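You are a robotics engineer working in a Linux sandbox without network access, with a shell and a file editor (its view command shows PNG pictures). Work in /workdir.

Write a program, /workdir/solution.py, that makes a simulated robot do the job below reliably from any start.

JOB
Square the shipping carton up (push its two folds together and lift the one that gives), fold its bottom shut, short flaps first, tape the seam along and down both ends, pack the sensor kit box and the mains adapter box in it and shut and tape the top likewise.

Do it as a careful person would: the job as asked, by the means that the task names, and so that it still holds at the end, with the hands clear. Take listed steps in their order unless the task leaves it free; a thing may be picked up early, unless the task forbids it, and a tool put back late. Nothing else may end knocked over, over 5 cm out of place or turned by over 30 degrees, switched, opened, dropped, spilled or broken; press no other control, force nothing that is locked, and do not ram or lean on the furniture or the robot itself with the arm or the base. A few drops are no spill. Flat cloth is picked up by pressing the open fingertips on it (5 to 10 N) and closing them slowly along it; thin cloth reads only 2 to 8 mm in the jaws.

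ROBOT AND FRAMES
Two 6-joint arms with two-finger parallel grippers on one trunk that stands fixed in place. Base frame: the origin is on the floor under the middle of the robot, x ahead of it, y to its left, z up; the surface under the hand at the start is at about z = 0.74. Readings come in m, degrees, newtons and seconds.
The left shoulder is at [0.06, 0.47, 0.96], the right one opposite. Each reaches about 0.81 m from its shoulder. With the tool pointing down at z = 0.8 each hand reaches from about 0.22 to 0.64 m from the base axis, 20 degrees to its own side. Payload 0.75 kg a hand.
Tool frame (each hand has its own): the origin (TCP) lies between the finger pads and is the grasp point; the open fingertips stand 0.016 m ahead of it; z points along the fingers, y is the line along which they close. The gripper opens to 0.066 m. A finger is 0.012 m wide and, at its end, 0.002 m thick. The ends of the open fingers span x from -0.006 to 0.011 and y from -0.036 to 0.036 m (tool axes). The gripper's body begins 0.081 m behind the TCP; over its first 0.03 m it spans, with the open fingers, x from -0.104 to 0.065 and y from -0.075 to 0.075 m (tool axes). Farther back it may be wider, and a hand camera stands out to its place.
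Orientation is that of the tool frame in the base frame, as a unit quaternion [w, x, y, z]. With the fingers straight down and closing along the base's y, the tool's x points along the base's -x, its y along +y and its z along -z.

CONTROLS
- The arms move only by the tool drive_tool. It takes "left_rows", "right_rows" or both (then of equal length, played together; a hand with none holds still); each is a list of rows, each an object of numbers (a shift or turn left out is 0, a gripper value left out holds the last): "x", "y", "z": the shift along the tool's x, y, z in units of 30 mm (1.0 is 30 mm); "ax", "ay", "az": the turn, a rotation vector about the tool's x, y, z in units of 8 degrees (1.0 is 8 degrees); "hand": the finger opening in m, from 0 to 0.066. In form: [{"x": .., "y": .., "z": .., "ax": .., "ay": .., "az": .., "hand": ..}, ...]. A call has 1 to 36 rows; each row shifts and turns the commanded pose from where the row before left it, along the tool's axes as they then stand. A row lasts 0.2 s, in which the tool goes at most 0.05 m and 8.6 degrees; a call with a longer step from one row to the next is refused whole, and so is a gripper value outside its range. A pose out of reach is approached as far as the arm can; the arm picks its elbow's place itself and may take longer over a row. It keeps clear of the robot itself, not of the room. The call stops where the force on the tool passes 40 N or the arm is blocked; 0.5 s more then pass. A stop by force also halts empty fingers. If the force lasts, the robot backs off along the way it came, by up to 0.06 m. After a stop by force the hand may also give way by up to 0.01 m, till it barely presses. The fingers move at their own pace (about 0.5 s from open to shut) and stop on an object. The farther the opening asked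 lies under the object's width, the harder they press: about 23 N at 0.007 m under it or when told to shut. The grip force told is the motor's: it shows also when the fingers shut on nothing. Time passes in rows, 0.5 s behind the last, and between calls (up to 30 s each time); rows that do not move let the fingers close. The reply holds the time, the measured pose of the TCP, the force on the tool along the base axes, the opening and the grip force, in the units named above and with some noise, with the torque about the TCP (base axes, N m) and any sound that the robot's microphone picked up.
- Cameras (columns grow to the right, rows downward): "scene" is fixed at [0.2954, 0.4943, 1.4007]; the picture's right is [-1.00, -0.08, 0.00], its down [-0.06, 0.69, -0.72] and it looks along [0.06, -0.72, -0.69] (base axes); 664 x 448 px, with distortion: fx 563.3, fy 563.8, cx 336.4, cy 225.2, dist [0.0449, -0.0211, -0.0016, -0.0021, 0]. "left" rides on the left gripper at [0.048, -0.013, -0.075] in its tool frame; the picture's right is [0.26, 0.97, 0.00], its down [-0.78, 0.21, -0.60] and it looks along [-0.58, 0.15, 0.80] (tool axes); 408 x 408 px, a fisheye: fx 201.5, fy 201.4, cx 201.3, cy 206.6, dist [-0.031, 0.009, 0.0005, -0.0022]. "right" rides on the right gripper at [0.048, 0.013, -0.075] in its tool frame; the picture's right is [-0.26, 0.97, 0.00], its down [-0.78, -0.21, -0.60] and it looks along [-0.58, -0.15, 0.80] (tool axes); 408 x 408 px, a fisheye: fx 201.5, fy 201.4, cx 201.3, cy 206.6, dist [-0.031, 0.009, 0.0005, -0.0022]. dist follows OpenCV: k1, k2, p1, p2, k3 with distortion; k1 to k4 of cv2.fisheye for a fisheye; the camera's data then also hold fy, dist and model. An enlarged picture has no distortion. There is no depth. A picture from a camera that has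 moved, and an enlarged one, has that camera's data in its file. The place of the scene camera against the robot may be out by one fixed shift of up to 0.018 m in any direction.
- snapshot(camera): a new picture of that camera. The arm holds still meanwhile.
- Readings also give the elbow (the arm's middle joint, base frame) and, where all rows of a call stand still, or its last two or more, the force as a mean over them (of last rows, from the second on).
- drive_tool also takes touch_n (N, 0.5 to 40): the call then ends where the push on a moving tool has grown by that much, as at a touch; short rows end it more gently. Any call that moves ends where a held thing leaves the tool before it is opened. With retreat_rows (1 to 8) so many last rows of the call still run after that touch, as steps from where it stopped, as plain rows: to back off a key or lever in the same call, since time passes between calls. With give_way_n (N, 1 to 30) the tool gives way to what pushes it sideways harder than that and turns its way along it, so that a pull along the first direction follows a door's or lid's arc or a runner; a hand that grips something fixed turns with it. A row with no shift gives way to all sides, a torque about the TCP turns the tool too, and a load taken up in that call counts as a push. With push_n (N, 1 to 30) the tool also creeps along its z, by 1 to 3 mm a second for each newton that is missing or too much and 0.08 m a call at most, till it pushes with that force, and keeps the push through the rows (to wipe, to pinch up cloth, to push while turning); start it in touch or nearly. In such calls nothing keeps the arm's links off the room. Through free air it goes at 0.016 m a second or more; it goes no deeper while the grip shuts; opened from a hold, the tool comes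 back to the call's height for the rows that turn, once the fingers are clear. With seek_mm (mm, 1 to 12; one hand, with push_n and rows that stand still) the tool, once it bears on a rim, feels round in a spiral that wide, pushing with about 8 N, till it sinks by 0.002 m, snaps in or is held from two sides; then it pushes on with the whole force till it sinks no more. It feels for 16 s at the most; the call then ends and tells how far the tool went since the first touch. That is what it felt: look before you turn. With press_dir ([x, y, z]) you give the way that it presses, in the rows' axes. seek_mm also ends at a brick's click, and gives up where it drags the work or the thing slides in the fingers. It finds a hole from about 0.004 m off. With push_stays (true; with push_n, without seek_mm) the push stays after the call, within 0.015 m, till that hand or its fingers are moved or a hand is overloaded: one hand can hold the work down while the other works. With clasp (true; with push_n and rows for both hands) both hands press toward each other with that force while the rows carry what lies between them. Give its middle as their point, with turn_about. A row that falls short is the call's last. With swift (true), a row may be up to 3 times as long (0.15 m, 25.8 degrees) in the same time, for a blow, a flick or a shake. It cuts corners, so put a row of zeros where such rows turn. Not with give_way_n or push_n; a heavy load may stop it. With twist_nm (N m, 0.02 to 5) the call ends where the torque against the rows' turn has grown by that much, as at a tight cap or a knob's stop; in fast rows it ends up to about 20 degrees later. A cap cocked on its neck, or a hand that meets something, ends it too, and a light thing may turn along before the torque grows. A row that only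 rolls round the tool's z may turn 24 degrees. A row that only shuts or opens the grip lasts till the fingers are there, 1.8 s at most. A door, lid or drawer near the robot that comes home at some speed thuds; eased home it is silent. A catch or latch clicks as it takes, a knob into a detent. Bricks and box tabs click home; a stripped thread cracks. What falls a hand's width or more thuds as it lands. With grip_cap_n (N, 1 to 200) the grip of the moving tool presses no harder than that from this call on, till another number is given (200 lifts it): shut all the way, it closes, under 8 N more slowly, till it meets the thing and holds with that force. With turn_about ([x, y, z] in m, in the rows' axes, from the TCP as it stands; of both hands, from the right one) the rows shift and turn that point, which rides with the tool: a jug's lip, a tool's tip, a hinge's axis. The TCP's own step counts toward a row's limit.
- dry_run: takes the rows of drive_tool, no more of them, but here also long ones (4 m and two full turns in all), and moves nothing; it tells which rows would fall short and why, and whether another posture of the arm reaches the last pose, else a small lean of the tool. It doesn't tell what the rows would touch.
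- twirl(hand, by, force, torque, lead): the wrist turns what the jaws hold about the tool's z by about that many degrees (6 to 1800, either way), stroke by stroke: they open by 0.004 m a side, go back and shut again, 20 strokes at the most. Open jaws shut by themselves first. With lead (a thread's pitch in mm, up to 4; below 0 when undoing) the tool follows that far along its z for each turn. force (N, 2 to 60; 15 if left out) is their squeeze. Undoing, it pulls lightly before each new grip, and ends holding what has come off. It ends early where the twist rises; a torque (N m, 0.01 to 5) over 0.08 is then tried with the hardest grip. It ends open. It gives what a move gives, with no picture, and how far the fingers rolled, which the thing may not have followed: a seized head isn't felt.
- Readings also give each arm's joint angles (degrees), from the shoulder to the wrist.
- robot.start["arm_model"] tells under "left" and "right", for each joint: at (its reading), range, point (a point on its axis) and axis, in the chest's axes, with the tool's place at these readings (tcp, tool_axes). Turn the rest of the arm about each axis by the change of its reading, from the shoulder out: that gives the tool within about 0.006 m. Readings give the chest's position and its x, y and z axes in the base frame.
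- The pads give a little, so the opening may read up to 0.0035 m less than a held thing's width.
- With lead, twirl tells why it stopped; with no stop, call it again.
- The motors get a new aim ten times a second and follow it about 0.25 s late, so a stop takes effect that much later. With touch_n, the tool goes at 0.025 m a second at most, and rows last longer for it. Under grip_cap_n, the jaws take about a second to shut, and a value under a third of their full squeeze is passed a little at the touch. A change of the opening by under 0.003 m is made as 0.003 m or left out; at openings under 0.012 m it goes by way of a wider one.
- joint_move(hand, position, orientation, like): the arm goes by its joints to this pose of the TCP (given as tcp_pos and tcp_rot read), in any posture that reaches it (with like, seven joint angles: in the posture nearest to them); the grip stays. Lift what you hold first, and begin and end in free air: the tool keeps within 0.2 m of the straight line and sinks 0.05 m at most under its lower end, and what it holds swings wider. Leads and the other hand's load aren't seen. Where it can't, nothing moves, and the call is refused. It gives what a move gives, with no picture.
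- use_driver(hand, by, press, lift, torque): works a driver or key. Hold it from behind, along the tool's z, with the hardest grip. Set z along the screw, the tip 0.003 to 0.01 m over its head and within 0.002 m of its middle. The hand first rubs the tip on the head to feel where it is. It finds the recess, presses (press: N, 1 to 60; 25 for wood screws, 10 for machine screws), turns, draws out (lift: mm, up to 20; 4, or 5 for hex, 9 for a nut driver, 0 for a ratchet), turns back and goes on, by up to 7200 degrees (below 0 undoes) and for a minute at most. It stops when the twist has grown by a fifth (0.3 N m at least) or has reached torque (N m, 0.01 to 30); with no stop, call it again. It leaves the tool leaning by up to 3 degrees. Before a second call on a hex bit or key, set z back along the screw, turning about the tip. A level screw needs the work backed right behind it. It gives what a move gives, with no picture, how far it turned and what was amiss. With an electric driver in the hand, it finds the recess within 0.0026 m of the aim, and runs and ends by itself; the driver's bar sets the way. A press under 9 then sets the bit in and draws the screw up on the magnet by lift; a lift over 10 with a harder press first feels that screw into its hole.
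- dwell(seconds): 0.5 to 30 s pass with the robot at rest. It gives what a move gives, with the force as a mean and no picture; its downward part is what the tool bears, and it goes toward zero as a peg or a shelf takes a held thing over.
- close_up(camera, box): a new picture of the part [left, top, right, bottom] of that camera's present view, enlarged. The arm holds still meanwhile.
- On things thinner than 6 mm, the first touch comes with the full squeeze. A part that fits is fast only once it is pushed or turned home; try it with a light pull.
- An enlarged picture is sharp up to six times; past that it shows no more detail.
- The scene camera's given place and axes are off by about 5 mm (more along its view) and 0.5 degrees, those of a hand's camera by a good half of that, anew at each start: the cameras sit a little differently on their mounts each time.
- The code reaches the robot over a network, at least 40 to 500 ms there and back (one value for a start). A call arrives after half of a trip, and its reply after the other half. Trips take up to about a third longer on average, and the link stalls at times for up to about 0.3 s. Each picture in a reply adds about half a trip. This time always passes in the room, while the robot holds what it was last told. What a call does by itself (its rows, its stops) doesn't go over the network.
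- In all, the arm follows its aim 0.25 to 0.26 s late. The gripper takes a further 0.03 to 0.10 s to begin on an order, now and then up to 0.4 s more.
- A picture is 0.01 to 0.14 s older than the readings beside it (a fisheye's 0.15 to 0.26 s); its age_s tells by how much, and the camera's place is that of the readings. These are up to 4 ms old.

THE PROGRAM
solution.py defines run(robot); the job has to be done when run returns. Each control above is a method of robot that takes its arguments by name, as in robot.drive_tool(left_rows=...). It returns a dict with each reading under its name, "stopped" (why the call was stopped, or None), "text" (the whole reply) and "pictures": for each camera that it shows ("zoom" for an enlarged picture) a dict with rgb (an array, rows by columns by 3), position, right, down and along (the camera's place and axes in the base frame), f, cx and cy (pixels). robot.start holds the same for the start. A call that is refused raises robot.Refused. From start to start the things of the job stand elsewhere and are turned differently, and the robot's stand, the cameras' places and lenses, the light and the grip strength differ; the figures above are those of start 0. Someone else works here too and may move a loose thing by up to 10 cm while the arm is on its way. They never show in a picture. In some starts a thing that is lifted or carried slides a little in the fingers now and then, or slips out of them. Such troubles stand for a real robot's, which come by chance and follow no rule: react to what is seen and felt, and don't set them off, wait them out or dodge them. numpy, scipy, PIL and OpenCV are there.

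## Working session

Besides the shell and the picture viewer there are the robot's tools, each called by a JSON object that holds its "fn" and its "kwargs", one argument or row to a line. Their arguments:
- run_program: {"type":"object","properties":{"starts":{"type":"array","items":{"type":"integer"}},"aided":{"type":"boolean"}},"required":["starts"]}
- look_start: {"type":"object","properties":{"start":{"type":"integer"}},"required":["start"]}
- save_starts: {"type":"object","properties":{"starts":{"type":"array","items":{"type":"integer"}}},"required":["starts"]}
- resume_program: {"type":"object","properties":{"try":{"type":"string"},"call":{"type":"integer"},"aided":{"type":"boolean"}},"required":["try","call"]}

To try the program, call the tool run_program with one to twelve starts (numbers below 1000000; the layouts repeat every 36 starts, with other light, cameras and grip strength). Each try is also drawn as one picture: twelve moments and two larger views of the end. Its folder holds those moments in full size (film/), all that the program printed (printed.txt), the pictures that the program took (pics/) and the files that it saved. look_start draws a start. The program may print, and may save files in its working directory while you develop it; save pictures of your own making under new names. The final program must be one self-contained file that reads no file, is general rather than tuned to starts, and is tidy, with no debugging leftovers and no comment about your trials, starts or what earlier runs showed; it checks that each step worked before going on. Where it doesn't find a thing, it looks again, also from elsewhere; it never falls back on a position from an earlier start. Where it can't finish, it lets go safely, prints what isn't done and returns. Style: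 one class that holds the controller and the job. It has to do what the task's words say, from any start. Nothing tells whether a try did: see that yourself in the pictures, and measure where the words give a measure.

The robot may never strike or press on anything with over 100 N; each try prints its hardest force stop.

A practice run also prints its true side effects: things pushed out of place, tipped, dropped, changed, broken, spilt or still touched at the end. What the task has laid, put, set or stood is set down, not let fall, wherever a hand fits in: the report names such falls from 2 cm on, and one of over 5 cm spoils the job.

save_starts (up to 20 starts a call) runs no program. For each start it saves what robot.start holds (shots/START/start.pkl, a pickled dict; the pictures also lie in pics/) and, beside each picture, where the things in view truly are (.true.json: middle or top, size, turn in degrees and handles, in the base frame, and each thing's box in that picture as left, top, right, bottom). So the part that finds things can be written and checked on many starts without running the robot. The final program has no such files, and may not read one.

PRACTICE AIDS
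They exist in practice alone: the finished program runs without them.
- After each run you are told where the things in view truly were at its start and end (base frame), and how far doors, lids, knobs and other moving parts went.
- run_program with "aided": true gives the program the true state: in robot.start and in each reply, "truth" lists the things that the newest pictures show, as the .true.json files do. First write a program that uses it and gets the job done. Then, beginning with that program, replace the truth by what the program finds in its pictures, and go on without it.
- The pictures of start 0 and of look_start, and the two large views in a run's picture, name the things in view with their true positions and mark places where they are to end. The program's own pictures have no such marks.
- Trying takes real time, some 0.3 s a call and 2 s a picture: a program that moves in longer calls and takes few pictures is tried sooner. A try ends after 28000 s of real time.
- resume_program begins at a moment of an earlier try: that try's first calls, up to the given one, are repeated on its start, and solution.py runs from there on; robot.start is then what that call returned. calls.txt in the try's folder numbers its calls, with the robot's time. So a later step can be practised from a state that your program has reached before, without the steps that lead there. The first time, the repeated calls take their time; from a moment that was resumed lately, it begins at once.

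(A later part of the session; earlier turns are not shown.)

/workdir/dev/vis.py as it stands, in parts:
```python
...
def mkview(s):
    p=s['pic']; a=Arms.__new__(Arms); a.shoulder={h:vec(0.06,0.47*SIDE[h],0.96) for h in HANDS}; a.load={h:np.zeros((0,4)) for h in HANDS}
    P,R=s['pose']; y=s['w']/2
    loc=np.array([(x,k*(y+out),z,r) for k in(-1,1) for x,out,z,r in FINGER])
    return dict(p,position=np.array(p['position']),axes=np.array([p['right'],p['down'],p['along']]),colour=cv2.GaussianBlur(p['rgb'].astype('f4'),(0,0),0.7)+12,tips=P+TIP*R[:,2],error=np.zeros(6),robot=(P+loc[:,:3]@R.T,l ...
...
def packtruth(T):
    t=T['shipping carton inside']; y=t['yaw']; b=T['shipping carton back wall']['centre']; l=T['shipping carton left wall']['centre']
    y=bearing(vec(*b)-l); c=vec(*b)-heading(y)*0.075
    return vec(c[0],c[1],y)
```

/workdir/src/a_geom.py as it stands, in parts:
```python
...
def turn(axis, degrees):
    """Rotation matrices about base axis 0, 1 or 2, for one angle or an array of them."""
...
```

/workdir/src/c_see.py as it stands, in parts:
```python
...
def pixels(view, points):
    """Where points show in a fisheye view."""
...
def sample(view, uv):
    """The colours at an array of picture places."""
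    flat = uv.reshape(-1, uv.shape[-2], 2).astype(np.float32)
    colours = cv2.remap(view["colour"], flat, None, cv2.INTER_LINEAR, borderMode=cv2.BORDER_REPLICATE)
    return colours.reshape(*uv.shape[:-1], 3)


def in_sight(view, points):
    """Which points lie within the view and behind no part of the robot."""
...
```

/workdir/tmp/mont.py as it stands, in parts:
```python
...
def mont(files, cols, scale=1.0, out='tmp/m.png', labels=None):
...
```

```bash
cd /workdir; cut -c1-170 runs/021_*/printed.txt | head -40; echo; tail -n +3 runs/022_*/solution.py | head -30;  cut -c1-170 runs/022_*/printed.txt | head -30; cut -c1-170 runs/019_*/printed.txt | grep -v "^\[" | head -20
```

```text
[2] off r tip=[ 0.4483 -0.2768  0.9089] dp=[-7. 23. -4.] dR=[0. 0. 2.] F=[ 5.  3. -0.] w=0.03 q=[ 22.  16.  95.  11.  66. -74.]
lw=61 rw=61 bw=119 lbf=0 rtf=-0 rbf=-0 ltf=0 btf=0 bbf=0 fbf=1 ftf=1 | c=[0.463, -0.064, 0.742] yaw=-95.0 tilt=0
lw=61 rw=61 bw=119 lbf=0 rtf=-0 rbf=-0 ltf=0 btf=0 bbf=0 fbf=1 ftf=1 | c=[0.463, -0.064, 0.742] yaw=-95.0 tilt=0
[4] pre l tip=[0.4595 0.132  0.8839] dp=[-0. -4.  4.] dR=[-0. -0. -0.] F=[ 0. -0.  2.] w=0.05 q=[ 17.  44. 102. -76. -81. -58.]
[4] pre r tip=[ 0.4546 -0.2393  0.8866] dp=[-5. 25.  6.] dR=[ 1. -1.  2.] F=[2. 1. 1.] w=0.05 q=[  2.  43. 107. -89. -90. -60.]
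lw=62 rw=62 bw=118 lbf=0 rtf=0 rbf=-0 ltf=0 btf=0 bbf=0 fbf=1 ftf=1 | c=[0.462, -0.064, 0.742] yaw=-95.0 tilt=0
[6] in l tip=[0.4587 0.096  0.8625] dp=[-1.  0.  2.] dR=[-0.  0.  0.] F=[-5.  2.  3.] w=0.05 q=[ 22.  49.  98. -71. -79. -58.]
[6] in r tip=[ 0.4508 -0.2044  0.8658] dp=[-9. 20.  6.] dR=[1. 0. 1.] F=[-4. -2.  3.] w=0.0502 q=[  7.  46. 106. -84. -88. -62.]
lw=71 rw=71 bw=109 lbf=0 rtf=0 rbf=-0 ltf=0 btf=0 bbf=0 fbf=1 ftf=1 | c=[0.462, -0.062, 0.742] yaw=-95.0 tilt=0
[7] in l tip=[0.4658 0.0602 0.8597] dp=[ 6.  4. 10.] dR=[-1. -1.  1.] F=[-5.  5.  9.] w=0.05 q=[ 26.  52.  93. -68. -76. -58.]
[7] in r tip=[ 0.4565 -0.168   0.8642] dp=[-3. 16. 14.] dR=[ 2. -1.  1.] F=[-4. -4.  9.] w=0.0509 q=[ 12.  48. 103. -79. -86. -62.]
lw=70 rw=70 bw=110 lbf=0 rtf=0 rbf=-0 ltf=0 btf=0 bbf=0 fbf=1 ftf=1 | c=[0.465, -0.023, 0.742] yaw=-94.0 tilt=0
[8] clasp l tip=[0.4885 0.0554 0.8592] dp=[27. 27.  9.] dR=[-1. -0.  4.] F=[-10.  19.  14.] w=0.0502 q=[ 26.  53.  89. -66. -73. -56.]
[8] clasp r tip=[ 0.4723 -0.1637  0.8639] dp=[12. -8. 13.] dR=[ 2. -1. -2.] F=[ -8. -18.  11.] w=0.0509 q=[ 13.  48. 102. -76. -84. -61.]
lw=70 rw=70 bw=110 lbf=0 rtf=0 rbf=-0 ltf=0 btf=0 bbf=0 fbf=1 ftf=1 | c=[0.484, -0.021, 0.742] yaw=-96.0 tilt=0
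[11] lift l tip=[0.4894 0.0556 0.9156] dp=[ 28.  28. -14.] dR=[1. 1. 4.] F=[ 7. 11. -6.] w=0.0502 q=[ 26.  44.  92. -68. -69. -49.]
[11] lift r tip=[ 0.4701 -0.1612  0.9243] dp=[ 9. -5. -6.] dR=[ 0.  0. -2.] F=[  4. -12.  -5.] w=0.0511 q=[ 13.  38. 105. -78. -81. -53.]
lw=72 rw=72 bw=108 lbf=0 rtf=0 rbf=-0 ltf=0 btf=0 bbf=0 fbf=1 ftf=1 | c=[0.483, -0.023, 0.799] yaw=-97.0 tilt=1
[12] roll l tip=[0.4908 0.0581 0.918 ] dp=[ 30.  30. -12.] dR=[1. 1. 4.] F=[ 6. 11. -5.] w=0.0496 q=[ 25.  44.  92. -68. -69.  41.]
[12] roll r tip=[ 0.4669 -0.1603  0.9247] dp=[ 7. -4. -5.] dR=[ 0.  0. -1.] F=[  1. -12.  -3.] w=0.0526 q=[ 13.  37. 105. -78. -81.  37.]
lw=83 rw=83 bw=97 lbf=0 rtf=0 rbf=-0 ltf=0 btf=0 bbf=0 fbf=1 ftf=1 | c=[0.371, -0.021, 0.926] yaw=-102.0 tilt=89

def run(robot):
    d=Dev(robot)
    def hands(c,z,gap,roll,el=0):
        return dict(left=tip([c[0],c[1]+gap,z],aim(-90,el,roll)),right=tip([c[0],c[1]-gap,z],aim(90,el,-roll)))
    c=A([0.46,-0.064])
    d.cmd=hands(c,0.93,0.092,0); d.snap('scene')
    c=A([0.40,-0.07])
    d.move(**hands(c,0.89,0.092,0),step=0.01); d.show('down'); print(ang(d))
    d.move(**hands(c,0.85,0.092,0),step=0.005); d.show('down'); print(ang(d))
    d.move(**hands(c,0.855,0.19,0),step=0.008); d.show('open'); print(ang(d))
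    d.call('dwell',seconds=5); print(ang(d))
    H=hands(c+[0,0.02],0.98,0.21,0,30); d.move(**H,grip={'left':0,'right':0})
    for h in H: d.jmove(h,*H[h],like=d.q(h))
    d.move(**H); d.show('sync'); d.snap('scene'); print(ang(d)); print(where(d))
[2] down l tip=[0.4429 0.055  0.8817] dp=[41. 33. -8.] dR=[1. 1. 6.] F=[ 9. 12. -3.] w=0.0492 q=[ 29.  44. 104. -60. -71.  29.]
[2] down r tip=[ 0.4012 -0.1588  0.8895] dp=[ 1.  3. -1.] dR=[ 0.  0. -0.] F=[  0. -13.  -2.] w=0.0538 q=[ 16.  37. 118. -76. -84.  24.]
lw=90 rw=90 ltf=0 rtf=0 lbf=0 rbf=-0 bw=90 btf=0 bbf=0 ftf=1 fbf=1 | c=[0.312, -0.026, 0.889] yaw=-106.0 tilt=89
[3] down l tip=[0.4427 0.0533 0.8638] dp=[41. 31. 13.] dR=[-2.  1.  6.] F=[ 0. 20. 11.] w=0.0492 q=[ 29.  48. 102. -58. -74.  26.]
[3] down r tip=[ 0.3978 -0.1592  0.8592] dp=[-2.  3.  9.] dR=[1. 1. 0.] F=[ -9. -20.  10.] w=0.054 q=[ 16.  43. 117. -75. -86.  20.]
lw=92 rw=92 ltf=0 rtf=0 lbf=0 rbf=-0 bw=88 btf=1 bbf=0 ftf=-0 fbf=1 | c=[0.309, -0.03, 0.866] yaw=-107.0 tilt=90
[4] open l tip=[0.3993 0.115  0.8505] dp=[-1. -5. -4.] dR=[-0.  1. -0.] F=[ 3. -2. -5.] w=0.05 q=[ 22.  45. 113. -69. -82.  22.]
[4] open r tip=[ 0.3925 -0.2363  0.8544] dp=[-7. 24. -1.] dR=[1. 1. 2.] F=[ 4.  1. -4.] w=0.0502 q=[  3.  43. 119. -88. -90.  18.]
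lw=91 rw=91 ltf=0 rtf=0 lbf=0 rbf=-0 bw=89 btf=-1 bbf=0 ftf=2 fbf=1 | c=[0.29, -0.042, 0.866] yaw=-101.0 tilt=90
lw=91 rw=91 ltf=0 rtf=0 lbf=0 rbf=-0 bw=89 btf=-1 bbf=0 ftf=2 fbf=1 | c=[0.29, -0.042, 0.866] yaw=-101.0 tilt=90
[9] sync l tip=[0.3967 0.1605 0.9696] dp=[ -3.   0. -10.] dR=[ 1.  1. -0.] F=[-1. -0. -1.] w=0.0 q=[  20.   10.  113. -109.  -59.   69.]
[9] sync r tip=[ 0.3954 -0.2593  0.9734] dp=[-4.  1. -7.] dR=[-0.  1.  0.] F=[-4. -0. -1.] w=0.0 q=[   4.    6.  118. -114.  -71.   62.]
lw=91 rw=91 ltf=0 rtf=0 lbf=0 rbf=-0 bw=89 btf=-1 bbf=0 ftf=2 fbf=1 | c=[0.29, -0.042, 0.866] yaw=-101.0 tilt=90
{'left': array([0.386, 0.048, 0.866]), 'right': array([ 0.344, -0.161,  0.866]), 'back': array([ 0.441, -0.071,  0.866])}
bbf=0 lbf=0 fbf=0 rbf=-0 bw=178 lw=2 rw=2 ltf=0 btf=0 ftf=0 rtf=-0 
bbf=0 lbf=0 fbf=0 rbf=-0 bw=178 lw=2 rw=2 ltf=0 btf=0 ftf=0 rtf=-0 | c=[0.462, -0.053, 0.742] yaw=-92.0 tilt=0
bbf=0 lbf=0 fbf=0 rbf=-0 bw=178 lw=2 rw=2 ltf=0 btf=0 ftf=0 rtf=-0 | c=[0.462, -0.053, 0.746] yaw=-92.0 tilt=2
bbf=0 lbf=0 fbf=0 rbf=-0 bw=178 lw=2 rw=2 ltf=0 btf=0 ftf=0 rtf=-0 | c=[0.463, -0.052, 0.75] yaw=-91.0 tilt=5
bbf=0 lbf=0 fbf=0 rbf=-0 bw=178 lw=2 rw=2 ltf=0 btf=0 ftf=0 rtf=-0 | c=[0.463, -0.052, 0.756] yaw=-91.0 tilt=8
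bbf=0 lbf=0 fbf=0 rbf=-0 bw=143 lw=37 rw=2 ltf=0 btf=0 ftf=0 rtf=-0 | c=[0.464, -0.053, 0.742] yaw=-91.0 tilt=0
bbf=0 lbf=0 fbf=0 rbf=-0 bw=128 lw=52 rw=2 ltf=0 btf=0 ftf=0 rtf=-0 | c=[0.465, -0.053, 0.742] yaw=-91.0 tilt=0
bbf=0 lbf=0 fbf=0 rbf=-0 bw=165 lw=15 rw=15 ltf=0 btf=0 ftf=0 rtf=-0 | c=[0.463, -0.057, 0.742] yaw=-92.0 tilt=0
bbf=0 lbf=0 fbf=0 rbf=-0 bw=165 lw=15 rw=15 ltf=0 btf=0 ftf=0 rtf=-0 | c=[0.462, -0.059, 0.742] yaw=-92.0 tilt=0
```

```bash
cd /workdir; ls data; cat tmp/t7.py; ls tmp/*.py; python3 - <<'E'
import pickle
S=pickle.load(open('data/a_42.pkl','rb'))
print([(s['tag'],s['hand']) for s in S]); print(S[0]['pic'].keys())
T=S[-1]['truth']
for k,v in T.items():
    if 'carton' in k or 'goal' in k or 'tape' in k: print(k,{a:b for a,b in v.items() if a not in('name','box','picture_box')})
E
```

```text
a_36.pkl
a_38.pkl
a_40.pkl
a_42.pkl
a_44.pkl
a_46.pkl
a_48.pkl
a_50.pkl
a_52.pkl
a_54.pkl
a_56.pkl
a_60.pkl
exec(open('dev/vis.py').read())
np.set_printoptions(precision=1)
a=Arms.__new__(Arms); a.shoulder={h:vec(0.06,0.47*SIDE[h],0.96) for h in HANDS}
CAL={'42':[-1.8,-0.23,0.29,3.7,1.17,-4.38,0.28,2.55,-2.83],'48':[0.11,0.36,-0.58,-0.53,1.05,0.01,-0.92,1.81,2.02],'50':[0.18,-0.28,0.09,-0.26,-0.27,1.68,-2.03,0.84,-0.99],'52':[0.95,0.54,-0.04,-4.12,0.8,2.52,-5.77,-0.73,0.61]}
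def cal(s,c):
    v=mkview(s); p0,R0=a.forward('right',s['q']); p1,R1=a.forward('right',s['q']+c[:6]); D=R1@R0.T
    v['position']=p1+D@(v['position']-p0)+R1@np.array(c[6:])/1000; v['axes']=v['axes']@D.T; v['tips']=p1+D@(v['tips']-p0); v['robot']=(p1+(v['robot'][0]-p0)@D.T,v['robot'][1]); return v
D0=vec(-0.06,0.06,0.0105,0.016,0.123,0.025,0.053,0.024,0.036,0.234,-0.033,0.025)
def shp(H,G):
    def f(d):
        x0,x1,hw,hz,cx,cy,r,z,rc,rx,ry,rz=D0+d/1000
        ring=lambda c,r,n:sides([H+G@(vec(*c)+r*heading(a)) for a in np.linspace(0,360,n,endpoint=False)])
        faces,edges=cuboid(H+G@vec((x0+x1)/2,0,0),vec(x1-x0,2*hw,2*hz),G)
        return faces,edges+ring((cx,cy,z),r,30)+ring((rx,ry,rz),0.0125,8),ring((cx,cy,z),rc,24)
    return f
for it in range(3):
    Hh=np.eye(12)/25; g=np.zeros(12); OUT.clear()
    for f,c in CAL.items():
        S=[s for s in pickle.load(open(f'data/a_{f}.pkl','rb')) if s['tag'].startswith('gun')]
        t=S[0]['truth']['red tape gun']; H=vec(*t['handles'][0]); G=turn(2,t['yaw']); sp=[4,2,1][it]
        x,C,q=align([cal(s,c) for s in S],shp(H,G),np.zeros(24),np.diag(np.r_[[sp]*12,[0.4]*3,[0.0015]*3,[0.4]*3,[0.0015]*3])**2)
        I=np.linalg.inv(C[:12,:12]); g+=I@x[:12]; Hh+=I-np.eye(12)/sp**2
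        if it==2: print(f,round(q,2),x[:12],x[12:]*np.tile([1]*3+[1000]*3,2))
    D0+=np.linalg.solve(Hh,g)/1000; print(D0*1000)
mont([o[:760,150:650] for o in OUT[:3]],3,1,'tmp/m.png')
tmp/camerr.py
tmp/f.py
tmp/fitk.py
tmp/id2.py
tmp/ident.py
tmp/k.py
tmp/k2.py
tmp/k3.py
tmp/k4.py
tmp/k5.py
tmp/k6.py
tmp/lay.py
tmp/mont.py
tmp/o1.py
tmp/o2.py
tmp/s52.py
tmp/t1.py
tmp/t2.py
tmp/t3.py
tmp/t4.py
tmp/t5.py
tmp/t6.py
tmp/t7.py
tmp/v.py
[('survey', 'left'), ('survey', 'right'), ('mains adapter box', 'left'), ('gun top', 'right'), ('gun hover', 'right'), ('pack', 'right'), ('pack', 'right'), ('pack', 'right'), ('pack', 'left'), ('pack', 'left')]
dict_keys(['position', 'right', 'down', 'along', 'f', 'cx', 'cy', 'fy', 'dist', 'model', 'age_s', 'rgb'])
shipping carton {'centre': [0.375, -0.065, 0.742], 'size': [0.21, 0.101, 0.004], 'yaw': -90.0, 'tilt': 0, 'foot_top_z': [0.74, 0.743]}
shipping carton inside {'top': [0.331, -0.065, 0.818], 'size': [0.198, 0.138], 'yaw': -90.0}
shipping carton back wall {'centre': [0.375, -0.215, 0.751], 'moves': 'turns', 'axis': [-1.0, 0.0, 0.0], 'pivot': [0.375, -0.32, 0.749], 'now': 178.0, 'shut_open': [90.0, 0.0]}
shipping carton back top flap {'centre': [0.464, -0.215, 0.751], 'handles': [[0.494, -0.215, 0.751]], 'moves': 'turns', 'axis': [0.0, 1.0, 0.0], 'pivot': [0.426, -0.215, 0.751], 'now': 0.0, 'shut_open': [90.0, 0.0]}
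shipping carton right wall {'centre': [0.375, -0.245, 0.744], 'moves': 'turns', 'axis': [-1.0, 0.0, 0.0], 'pivot': [0.375, -0.17, 0.743], 'now': 2.0, 'shut_open': [90.0, 0.0]}
shipping carton back bottom flap {'centre': [0.287, -0.215, 0.751], 'handles': [[0.257, -0.249, 0.751]], 'moves': 'turns', 'axis': [0.0, -1.0, 0.0], 'pivot': [0.325, -0.215, 0.751], 'now': 0.0, 'shut_open': [90.0, 0.0]}
shipping carton right top flap {'centre': [0.46, -0.245, 0.744], 'handles': [[0.49, -0.245, 0.744]], 'moves': 'turns', 'axis': [0.0, -1.0, 0.03], 'pivot': [0.422, -0.245, 0.744], 'now': -0.0, 'shut_open': [90.0, 0.0]}
shipping carton left wall {'centre': [0.375, -0.035, 0.748], 'moves': 'turns', 'axis': [-1.0, 0.0, 0.0], 'pivot': [0.375, -0.11, 0.749], 'now': 2.0, 'shut_open': [90.0, 0.0]}
shipping carton right bottom flap {'centre': [0.291, -0.245, 0.744], 'handles': [[0.261, -0.221, 0.744]], 'moves': 'turns', 'axis': [0.0, 1.0, -0.03], 'pivot': [0.329, -0.245, 0.744], 'now': -0.0, 'shut_open': [90.0, 0.0]}
shipping carton front top flap {'centre': [0.464, -0.065, 0.742], 'handles': [[0.494, -0.065, 0.742]], 'moves': 'turns', 'axis': [0.0, -1.0, 0.0], 'pivot': [0.426, -0.065, 0.742], 'now': 0.0, 'shut_open': [90.0, 0.0]}
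shipping carton left top flap {'centre': [0.46, -0.035, 0.748], 'handles': [[0.49, -0.035, 0.748]], 'moves': 'turns', 'axis': [0.0, 1.0, -0.03], 'pivot': [0.422, -0.035, 0.748], 'now': 0.0, 'shut_open': [90.0, 0.0]}
shipping carton front bottom flap {'centre': [0.287, -0.065, 0.742], 'handles': [[0.257, -0.031, 0.742]], 'moves': 'turns', 'axis': [0.0, 1.0, 0.0], 'pivot': [0.325, -0.065, 0.742], 'now': 0.0, 'shut_open': [90.0, 0.0]}
shipping carton left bottom flap {'centre': [0.291, -0.035, 0.748], 'handles': [[0.261, -0.059, 0.749]], 'moves': 'turns', 'axis': [0.0, -1.0, 0.03], 'pivot': [0.329, -0.035, 0.748], 'now': 0.0, 'shut_open': [90.0, 0.0]}
red tape gun {'centre': [0.434, -0.455, 0.769], 'size': [0.307, 0.125, 0.058], 'yaw': 8.0, 'tilt': 0, 'foot_top_z': [0.74, 0.798], 'handles': [[0.344, -0.485, 0.769]]}
```

```bash
cd /workdir; cut -c1-130 runs/019_*/printed.txt | head -34; tail -n +3 runs/020_*/solution.py | head -30;  cut -c1-130 runs/020_*/printed.txt | head -30; head -3 runs/020_*/calls.txt
```

```text
[array([ 36.9952,  46.9096,  85.254 ,  55.721 ,  36.4823, 173.972 ]), array([  37.0052,   46.9051,   85.2696, -124.2734,  -36.464 
[5] down l tip=[0.4229 0.0605 0.7408] dp=[-2. -1.  6.] dR=[-0.  0. -0.] F=[-8.  7.  8.] w=0.0 q=[  37.   45.   93. -117.  -34.  -1
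[5] down r tip=[ 0.4469 -0.333   0.742 ] dp=[2. 5. 7.] dR=[ 1. -0.  0.] F=[-3. -2.  9.] w=0.0296 q=[ 14.  31. 109.  17.  38. -90.]
[6] up r tip=[ 0.4433 -0.3337  0.7455] dp=[-2.  4. -5.] dR=[1. 1. 0.] F=[ 4.  1. -3.] w=0.03 q=[ 14.  31. 109.  17.  39. -89.]
[7] touch l tip=[0.4232 0.0601 0.741 ] dp=[-2. -2.  6.] dR=[-0.  0. -0.] F=[-6.  6.  7.] w=0.0 q=[  37.   45.   93. -117.  -34.  -
[7] touch r tip=[ 0.4426 -0.3028  0.7488] dp=[-2. -0.  2.] dR=[1. 0. 0.] F=[-4. -4.  1.] w=0.03 q=[ 18.  31. 108.  16.  39. -84.]
[8] push l tip=[0.4405 0.0534 0.7403] dp=[15. 16.  5.] dR=[-0. -0.  2.] F=[-10.  19.  13.] w=0.0 q=[  37.   47.   88. -120.  -34. 
[8] push r tip=[ 0.4498 -0.3089  0.7477] dp=[  5. -21.   1.] dR=[-0.  0. -2.] F=[ -5. -14.   4.] w=0.03 q=[ 18.  32. 106.  15.  40
bbf=0 lbf=0 fbf=0 rbf=-0 bw=178 lw=2 rw=2 ltf=0 btf=0 ftf=0 rtf=-0 
[10] th8 l tip=[0.4415 0.0526 0.7404] dp=[16. 16.  5.] dR=[-0. -0.  2.] F=[-6. 15. 11.] w=0.0 q=[  37.   47.   88. -120.  -34.   -
[10] th8 r tip=[ 0.4455 -0.3097  0.7483] dp=[  1. -23. -11.] dR=[-1.  2. -2.] F=[-0. -9. -4.] w=0.03 q=[ 18.  32. 106.  14.  41. -
bbf=0 lbf=0 fbf=0 rbf=-0 bw=178 lw=2 rw=2 ltf=0 btf=0 ftf=0 rtf=-0 | c=[0.462, -0.053, 0.742] yaw=-92.0 tilt=0
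[11] th15 l tip=[0.4416 0.0524 0.7404] dp=[16. 15.  5.] dR=[-0. -0.  2.] F=[-6. 15. 12.] w=0.0 q=[  37.   47.   88. -120.  -34.   
[11] th15 r tip=[ 0.4462 -0.3089  0.7635] dp=[  2. -25. -11.] dR=[-1.  2. -2.] F=[ -0. -10.  -3.] w=0.03 q=[ 18.  30. 106.  14.  4
bbf=0 lbf=0 fbf=0 rbf=-0 bw=178 lw=2 rw=2 ltf=0 btf=0 ftf=0 rtf=-0 | c=[0.462, -0.053, 0.746] yaw=-92.0 tilt=2
[12] th22 l tip=[0.4418 0.0523 0.7403] dp=[16. 15.  5.] dR=[-0. -0.  2.] F=[-7. 16. 12.] w=0.0 q=[  37.   47.   88. -120.  -34.   
[12] th22 r tip=[ 0.4476 -0.3078  0.777 ] dp=[  3. -29. -12.] dR=[-1.  2. -2.] F=[  0. -12.  -3.] w=0.03 q=[ 18.  28. 105.  13.  4
bbf=0 lbf=0 fbf=0 rbf=-0 bw=178 lw=2 rw=2 ltf=0 btf=0 ftf=0 rtf=-0 | c=[0.463, -0.052, 0.75] yaw=-91.0 tilt=5
[13] th30 l tip=[0.4419 0.0523 0.7403] dp=[17. 15.  5.] dR=[-0. -0.  2.] F=[-6. 15. 11.] w=0.0 q=[  37.   47.   88. -120.  -34.   
[13] th30 r tip=[ 0.4485 -0.3055  0.7959] dp=[  4. -30. -11.] dR=[-1.  2. -2.] F=[ -0. -13.  -2.] w=0.03 q=[ 18.  26. 104.  12.  4
bbf=0 lbf=0 fbf=0 rbf=-0 bw=178 lw=2 rw=2 ltf=0 btf=0 ftf=0 rtf=-0 | c=[0.463, -0.052, 0.756] yaw=-91.0 tilt=8
[14] th45 l tip=[0.442  0.0521 0.7403] dp=[17. 15.  5.] dR=[-0. -0.  2.] F=[-5. 13. 10.] w=0.0 q=[  37.   47.   88. -120.  -34.   
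[14] th45 r tip=[ 0.4483 -0.2803  0.8326] dp=[  4. -18.  -8.] dR=[-1.  1. -2.] F=[ 0. -8.  0.] w=0.03 q=[ 22.  23. 101.  11.  54. 
bbf=0 lbf=0 fbf=0 rbf=-0 bw=143 lw=37 rw=2 ltf=0 btf=0 ftf=0 rtf=-0 | c=[0.464, -0.053, 0.742] yaw=-91.0 tilt=0
[15] th60 l tip=[0.4421 0.052  0.7402] dp=[17. 15.  5.] dR=[-0. -0.  2.] F=[-5. 13. 10.] w=0.0 q=[  37.   47.   88. -120.  -34.   
[15] th60 r tip=[ 0.453  -0.2532  0.86  ] dp=[  8. -20.  -3.] dR=[-0.  0. -2.] F=[-1. -8.  3.] w=0.03 q=[ 25.  22.  96.  10.  58. 
bbf=0 lbf=0 fbf=0 rbf=-0 bw=128 lw=52 rw=2 ltf=0 btf=0 ftf=0 rtf=-0 | c=[0.465, -0.053, 0.742] yaw=-91.0 tilt=0
[18] off l tip=[0.4419 0.0496 0.7403] dp=[16. 13.  5.] dR=[-0. -1.  2.] F=[-3. 10.  7.] w=0.0 q=[  37.   47.   88. -120.  -33.   -
[18] off r tip=[ 0.4444 -0.3289  0.8792] dp=[-0.  4. -4.] dR=[0. 1. 0.] F=[ 6.  2. -1.] w=0.03 q=[ 15.  15. 103.  12.  60. -81.]
bbf=0 lbf=0 fbf=0 rbf=-0 bw=165 lw=15 rw=15 ltf=0 btf=0 ftf=0 rtf=-0 | c=[0.463, -0.057, 0.742] yaw=-92.0 tilt=0
bbf=0 lbf=0 fbf=0 rbf=-0 bw=165 lw=15 rw=15 ltf=0 btf=0 ftf=0 rtf=-0 | c=[0.462, -0.059, 0.742] yaw=-92.0 tilt=0
def run(robot):
    d=Dev(robot)
    x=0.455; yl=-0.058+0.105; yh=-0.053-0.105
    RL=aim(-90,52,90)
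    d.cmd['left']=tip([0.425,yl-0.01,0.735],RL)
    def arc(th,r=0.15,el=None,dz=-0.003):
        t=np.radians(th); el=el or np.interp(th,[0,60,110],[80,80,90])
        return tip([x,yh-r*np.cos(t),0.745+r*np.sin(t)+dz],aim(90,el))
    d.snap('scene')
    cur=52
    for th in (80,100,115):
        d.move(right=[arc(a,0.135) for a in np.linspace(cur,th,6)[1:]],step=0.01); d.show(f'th{th}'); print(ang(d))
        d.snap('scene')
        d.move(right=[arc(a,0.16) for a in np.linspace(th,th-60,6)[1:]],step=0.01); d.show(f'back',['right']); print(ang(d))
        cur=th-60
        d.call('dwell',seconds=3); print(ang(d))
[2] th80 l tip=[0.4423 0.052  0.7403] dp=[17. 15.  5.] dR=[-0. -0.  2.] F=[-5. 15. 12.] w=0.0 q=[  37.   47.   88. -120.  -34.   -
[2] th80 r tip=[ 0.4599 -0.1736  0.8928] dp=[ 4.  7. 18.] dR=[ 2. -2. -1.] F=[ 0. -5. 11.] w=0.0295 q=[ 34.  27.  81.   6.  66. -5
lw=86 rw=86 lbf=0 bw=94 rbf=-0 ltf=0 rtf=-0 bbf=0 fbf=1 btf=0 ftf=0 
[4] back r tip=[ 0.4564 -0.2988  0.8044] dp=[1. 9. 8.] dR=[ 0. -1.  0.] F=[ 1. -6.  5.] w=0.0298 q=[ 19.  25. 104.  13.  48. -80.]
lw=25 rw=25 lbf=0 bw=155 rbf=-0 ltf=0 rtf=-0 bbf=0 fbf=1 btf=0 ftf=0 
lw=24 rw=24 lbf=0 bw=156 rbf=-0 ltf=0 rtf=-0 bbf=0 fbf=1 btf=0 ftf=0 
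[6] th100 l tip=[0.4431 0.0513 0.7404] dp=[18. 14.  5.] dR=[-1. -0.  2.] F=[-5. 13. 12.] w=0.0 q=[  37.   47.   88. -120.  -34.   
[6] th100 r tip=[ 0.4758 -0.1573  0.8896] dp=[ 20. -22.  15.] dR=[-1. -2. -2.] F=[ -1. -14.   8.] w=0.0296 q=[ 37.  35.  68.  -0. 
lw=106 rw=106 lbf=0 bw=74 rbf=-0 ltf=0 rtf=-0 bbf=0 fbf=1 btf=0 ftf=0 
[8] back r tip=[ 0.4525 -0.2638  0.8545] dp=[-3. 17. 10.] dR=[ 1. -1.  1.] F=[-1. -3.  7.] w=0.0296 q=[ 23.  21.  99.  12.  56. -7
lw=49 rw=49 lbf=0 bw=131 rbf=-0 ltf=0 rtf=-0 bbf=0 fbf=1 btf=0 ftf=1 
lw=48 rw=48 lbf=0 bw=132 rbf=-0 ltf=0 rtf=-0 bbf=0 fbf=1 btf=0 ftf=1 
[10] th115 l tip=[0.4434 0.0504 0.7403] dp=[18. 14.  5.] dR=[-1.  0.  3.] F=[-3. 13.  5.] w=0.0 q=[  37.   47.   88. -120.  -34.  
[10] th115 r tip=[ 0.4743 -0.1305  0.869 ] dp=[ 19. -29.   5.] dR=[-3. -0. -2.] F=[-10. -26.   6.] w=0.0306 q=[ 40.  43.  58.  -2.
lw=135 rw=135 lbf=0 bw=45 rbf=-0 ltf=0 rtf=-0 bbf=0 fbf=1 btf=0 ftf=1 
[12] back r tip=[ 0.4491 -0.228   0.8817] dp=[-6. 22.  9.] dR=[ 1. -1.  1.] F=[ 1. -1.  5.] w=0.03 q=[ 28.  21.  94.  11.  60. -69
lw=63 rw=63 lbf=0 bw=117 rbf=-0 ltf=0 rtf=-0 bbf=0 fbf=1 btf=0 ftf=1 | c=[0.462, -0.064, 0.742] yaw=-95.0 tilt=0
lw=62 rw=62 lbf=0 bw=118 rbf=-0 ltf=0 rtf=-0 bbf=0 fbf=1 btf=0 ftf=1 | c=[0.462, -0.064, 0.742] yaw=-95.0 tilt=0
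1 6.7 s drive_tool
2 11.5 s drive_tool
3 11.9 s snapshot
```

```bash
cd /workdir; sed -i "s/        t=S\[0\]/        if not S: continue\n        t=S[0]/" tmp/t7.py; python3 tmp/t7.py; cat tmp/mont.py
```

```text
[-63.4  65.   10.5  15.2 125.5  27.   54.1  25.8  36.8 230.9 -33.4  26.8]
[-63.9  65.3  10.5  14.4 125.6  27.   54.1  25.9  36.8 229.6 -33.2  28. ]
42 0.91 [-0.3  0.   0.1  0.1 -0.4  0.1  0.2 -0.   0.2  0.1 -0.2  0.2] [ 0.3  0.2  0.1 -0.5  0.9 -0.3  0.2  0.  -0.   1.3  2.  -0.3]
48 0.93 [ 0.4 -0.2  0.  -0.3  0.8  0.3 -0.2  0.5 -0.2  0.2  0.3  0.1] [-0.1  0.4 -0.4 -1.4 -0.5 -0.3 -0.   0.2 -0.3 -1.2  0.3 -0.5]
52 0.95 [-0.1  0.3 -0.1  0.1 -0.4 -0.4 -0.  -0.4  0.  -0.4 -0.2 -0.4] [ 0.3  0.3  0.3 -1.8  1.2 -0.1  0.  -0.3  0.   3.   0.6  1.7]
[-64.1  65.4  10.6  14.1 125.5  27.   54.1  26.   36.8 229.  -33.   28.5]
import cv2, numpy as np, sys
def mont(files, cols, scale=1.0, out='tmp/m.png', labels=None):
    ims=[]
    for i,f in enumerate(files):
        im=cv2.imread(f) if isinstance(f,str) else f.copy()
        im=cv2.resize(im,None,fx=scale,fy=scale,interpolation=cv2.INTER_AREA if scale<1 else cv2.INTER_CUBIC)
        if labels: cv2.putText(im,str(labels[i]),(5,20),0,0.6,(0,255,255),2)
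        ims.append(im)
    h=max(i.shape[0] for i in ims); w=max(i.shape[1] for i in ims)
    rows=(len(ims)+cols-1)//cols
    M=np.zeros((rows*h,cols*w,3),np.uint8)
    for k,im in enumerate(ims):
        M[k//cols*h:k//cols*h+im.shape[0],k%cols*w:k%cols*w+im.shape[1]]=im
    cv2.imwrite(out,M)
```

View /workdir/tmp/m.png

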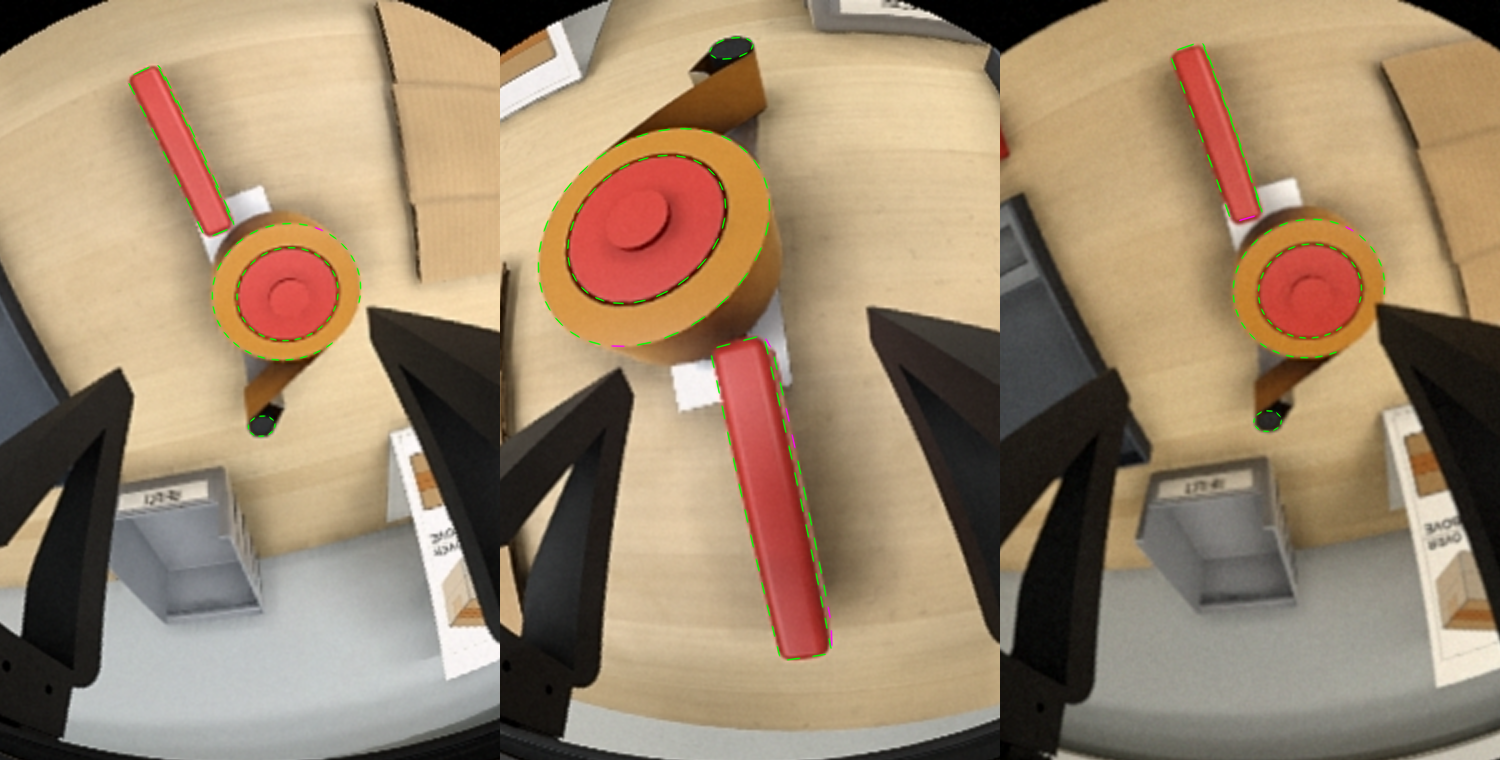

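```bash
cd /workdir; cat > tmp/c1.py <<'E'
exec(open('dev/vis.py').read())
np.set_printoptions(precision=2)
GX,GY=np.meshgrid(np.arange(0.05,0.85,0.005),np.arange(-0.75,0.6,0.005),indexing='ij')
def chart(v,z):
    P=np.stack([GX,GY,np.full_like(GX,z)],-1); return sample(v,pixels(v,P)),in_sight(v,P)
ims=[]
for f in (36,38,40,42,44,46,48,50,52,54,56,60):
    S=pickle.load(open(f'data/a_{f}.pkl','rb')); T=S[-1]['truth']
    for s in S[:2]:
        v=mkview(s); c,m=chart(v,0.76)
        L=np.log(c); F=np.stack([L.mean(-1),L[...,0]-L[...,1],L[...,1]-L[...,2]],-1)
        mid=m&(GX>0.28)&(GX<0.62)
        good=F[mid]; good=good[(good[:,2]>0.05)]
        med=np.median(good,0)
        out=[]
        def at(p): 
            p=vec(*p); 
            return (np.median(np.log(sample(v,pixels(v,p+np.random.default_rng(0).uniform(-1,1,(1,60,3))*(0.012,0.012,0))))[0]@np.array([[1/3,1,0],[1/3,-1,1],[1/3,0,-1]]),0)-med) if in_sight(v,p[None])[0] else None
        pk=packtruth(T); g=T['red tape gun']; H=vec(*g['handles'][0]); G=turn(2,g['yaw'])
        r={'pack':at((pk[0],pk[1],0.75)),'kit':at((*T['sensor kit box']['centre'][:2],0.78)),'ad':at((*T['mains adapter box']['centre'][:2],0.78)),'hub':at(H+G@vec(0.1255,0.027,0.026))}
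        print(f,s['hand'][0],med,*[f'{k}{x}' for k,x in r.items() if x is not None])
        if f in (36,40,44,46,54,56): ims.append((np.clip(c/np.exp(med[0])*150,0,255)*m[...,None])[::-1,::-1,::-1].astype('u1'))
mont(ims,4,1.4,'tmp/m.png')
E
python3 tmp/c1.py
```

```text
36 l [5.25 0.06 0.19] kit[ 0.18 -0.1  -0.22] ad[-0.13 -0.58 -0.25]
36 r [5.25 0.1  0.22] pack[-0.03  0.05  0.06] kit[ 0.24 -0.09 -0.21]
38 l [5.37 0.08 0.21] pack[-0.09  0.06  0.07] kit[ 0.15 -0.09 -0.22] ad[-0.19 -0.75 -0.25]
38 r [5.19 0.11 0.23] pack[-0.06  0.04  0.05] kit[ 0.33 -0.11 -0.23] hub[-0.41  0.79 -0.15]
40 l [5.22 0.11 0.25] pack[-0.14  0.06  0.08] kit[ 0.33 -0.11 -0.25] ad[-0.23 -0.63 -0.27]
40 r [5.23 0.16 0.27] pack[-0.02  0.04  0.04]
42 l [5.36 0.05 0.19] kit[ 0.21 -0.09 -0.2 ] ad[-0.11 -0.64 -0.25]
42 r [5.24 0.12 0.23] pack[-0.01  0.04  0.05] hub[-0.41  0.72 -0.15]
44 l [5.2  0.13 0.23] ad[-0.15 -0.2  -0.13]
44 r [5.21 0.11 0.24] pack[-0.07  0.06  0.06] kit[ 0.09 -0.08 -0.16] hub[-0.53  0.88 -0.12]
46 l [5.25 0.12 0.23] pack[-0.14  0.07  0.08] kit[ 0.26 -0.12 -0.24] ad[ 0.03 -0.56 -0.26]
46 r [4.95 0.17 0.3 ] pack[-0.02  0.05  0.05] hub[-0.45  0.89 -0.13]
48 l [5.28 0.14 0.24] kit[ 0.21 -0.13 -0.25] ad[-0.15 -0.65 -0.27]
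48 r [5.03 0.16 0.31] pack[-0.03  0.05  0.06] hub[-0.49  0.83 -0.14]
50 l [5.32 0.07 0.22] kit[ 0.23 -0.09 -0.23] ad[-0.12 -0.67 -0.27]
50 r [5.14 0.12 0.26] pack[-0.03  0.04  0.06] kit[ 0.3  -0.13 -0.26] hub[-0.45  0.81 -0.16]
52 l [5.27 0.1  0.2 ] kit[ 0.26 -0.11 -0.22] ad[-0.05 -0.48 -0.24]
52 r [5.16 0.09 0.21] pack[-0.07  0.06  0.06] kit[-0.1  -0.05 -0.11] hub[-0.51  0.81 -0.13]
54 l [5.27 0.11 0.22] ad[-0.27  0.01  0.02]
54 r [5.17 0.12 0.24] pack[-0.    0.03  0.04] hub[-0.41  0.26  0.43]
56 l [5.28 0.12 0.21] pack[-0.08  0.06  0.06] kit[ 0.23 -0.12 -0.21] ad[-0.19 -0.79 -0.26]
56 r [5.29 0.12 0.22] pack[-0.03  0.04  0.04] kit[-0.66 -0.08 -0.13] hub[-0.35  0.25  0.48]
60 l [5.08 0.15 0.3 ] pack[-0.12  0.06  0.08] kit[ 0.29 -0.13 -0.29] ad[-0.12 -0.63 -0.28]
60 r [5.12 0.15 0.29] pack[-0.07  0.06  0.09] hub[-0.42  0.83 -0.14]
```

View /workdir/tmp/m.png

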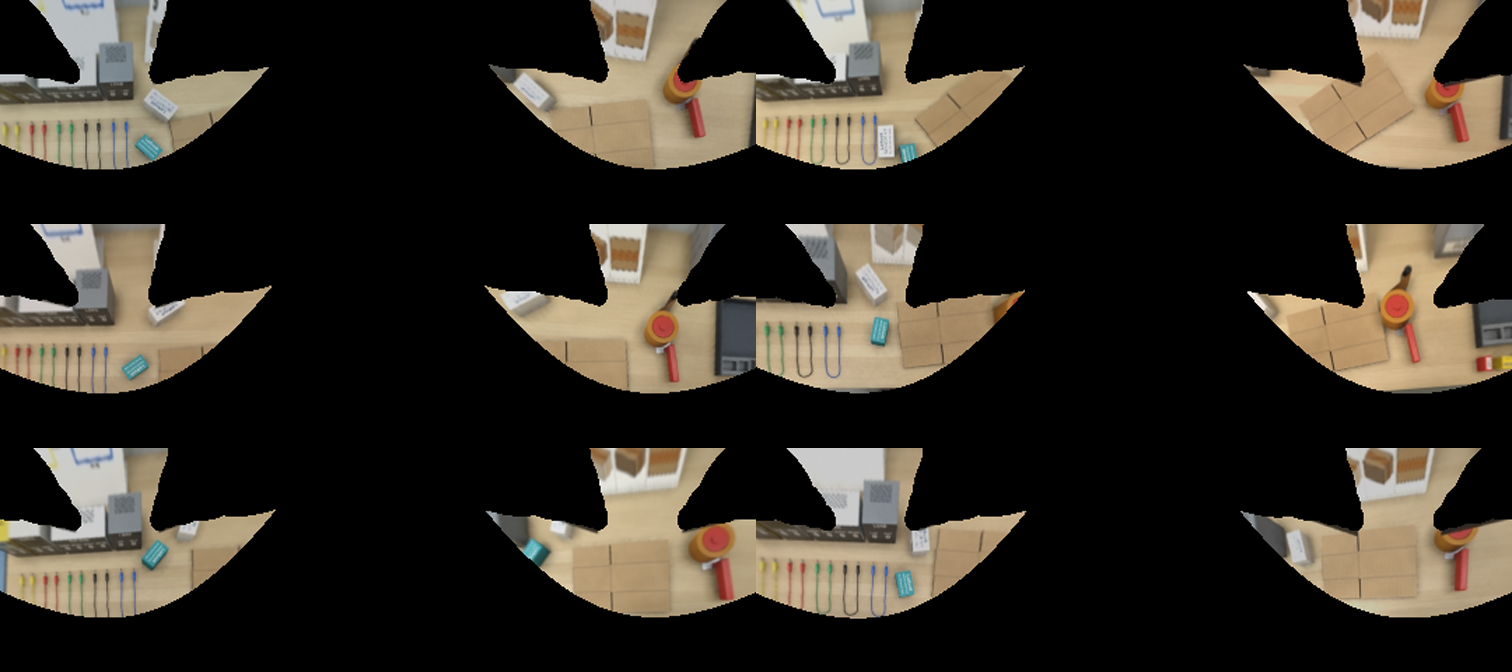

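```bash
cd /workdir; grep -h "!!" runs/0[3-5]*/printed.txt | grep -v "heard" | cut -c1-420 | sort -u | head -8; python3 - <<'E'
import pickle,glob,numpy as np
for r,m in (('040','turned'),('050','carried'),('056','splayed')):
    M=pickle.load(open(glob.glob(f'runs/{r}*/marks.pkl')[0],'rb')); t=[k for k in M if M[k]['_name']==m][-1]
    T=pickle.loads(M[t]['d'])['_truth']; g=lambda k,f='centre':np.array(T['shipping carton '+k][f])
    c=(g('left wall')+g('right wall'))/2; t=g('left wall')-g('right wall'); print(r,np.linalg.norm(t)); t/=np.linalg.norm(t); C=np.c_[t,np.cross([0,0,1],t),[0,0,1]]
    for k,v in T.items():
        if 'flap' in k or 'wall' in k: print('  ',k[16:],((np.array(v['centre'])-c)@C*1000).round(),((np.array(v['pivot'])-c)@C*1000).round(),v['now'])
    if r=='050': break
E
```

```text
  !![250] stopped in row 5 (left hand): the force on the tool passed its limit at 41 N (the readings are from after the stop); the commanded pose is now the measured one
  !![327] left hand out of reach, approached as far as the arm can: row 1 (row 1: the arm would meet the robot's body; short by 0.005 m and 1.0 degrees)
  !![330] left hand out of reach, approached as far as the arm can: row 1 (row 1: the arm would meet the robot's body; short by 0.009 m and 1.0 degrees)
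  !![342] stopped in row 25 (left hand): the force on the tool passed its limit at 44 N (the readings are from after the stop); the commanded pose is now the measured one
  !![67] stopped in row 2 (left hand): the force on the tool passed its limit at 43 N (the readings are from after the stop); the commanded pose is now the measured one
  !![82] stopped in row 1 (right hand): the held thing left the tool; the commanded pose is now the measured one
  !![92] stopped in row 3 (right hand): the force on the tool passed its limit at 40 N (the readings are from after the stop); the commanded pose is now the measured one
040 0.2137007253146325
   right bottom flap [-70.   1.  39.] [-107.    0.   47.] 102.8
   left bottom flap [69. -0. 39.] [107.   0.  47.] 102.8
   left wall [107.   0.   0.] [106. -74.   0.] 90.7
   right wall [-107.    0.    0.] [-107.   75.    0.] 90.7
   back bottom flap [  1. -77.  89.] [  1. -77.  51.] 0.0
   left top flap [107.   0. -84.] [107.   0. -46.] 0.0
   back wall [  1. -77.   0.] [-104.  -75.    0.] 89.3
   right top flap [-107.    0.  -84.] [-107.    0.  -46.] 0.4
   front bottom flap [-1. 77. 89.] [-1. 77. 51.] 0.9
   back top flap [  1. -76. -88.] [  1. -77. -50.] 1.4
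   front top flap [ -1.  77. -88.] [ -1.  77. -50.] 0.1
050 0.21439449619801343
   right bottom flap [-69.   1.  39.] [-107.    0.   47.] 102.3
   left bottom flap [70. -0. 39.] [107.  -0.  47.] 102.4
   left wall [107.  -0.   0.] [108. -75.   0.] 91.6
   right wall [-107.    0.    0.] [-107.   75.    0.] 91.6
   back bottom flap [  2. -38.  51.] [  3. -76.  51.] 90.7
   left top flap [107.  -0. -84.] [107.  -0. -46.] 0.0
   back wall [  3. -76.   0.] [-103.  -75.    0.] 88.4
   right top flap [-106.    0.  -84.] [-107.    0.  -46.] 0.4
   front bottom flap [-2. 39. 51.] [-2. 78. 51.] 90.7
   back top flap [  3. -75. -88.] [  3. -76. -50.] 0.9
   front top flap [ -2.  77. -88.] [ -2.  78. -50.] 0.5
```

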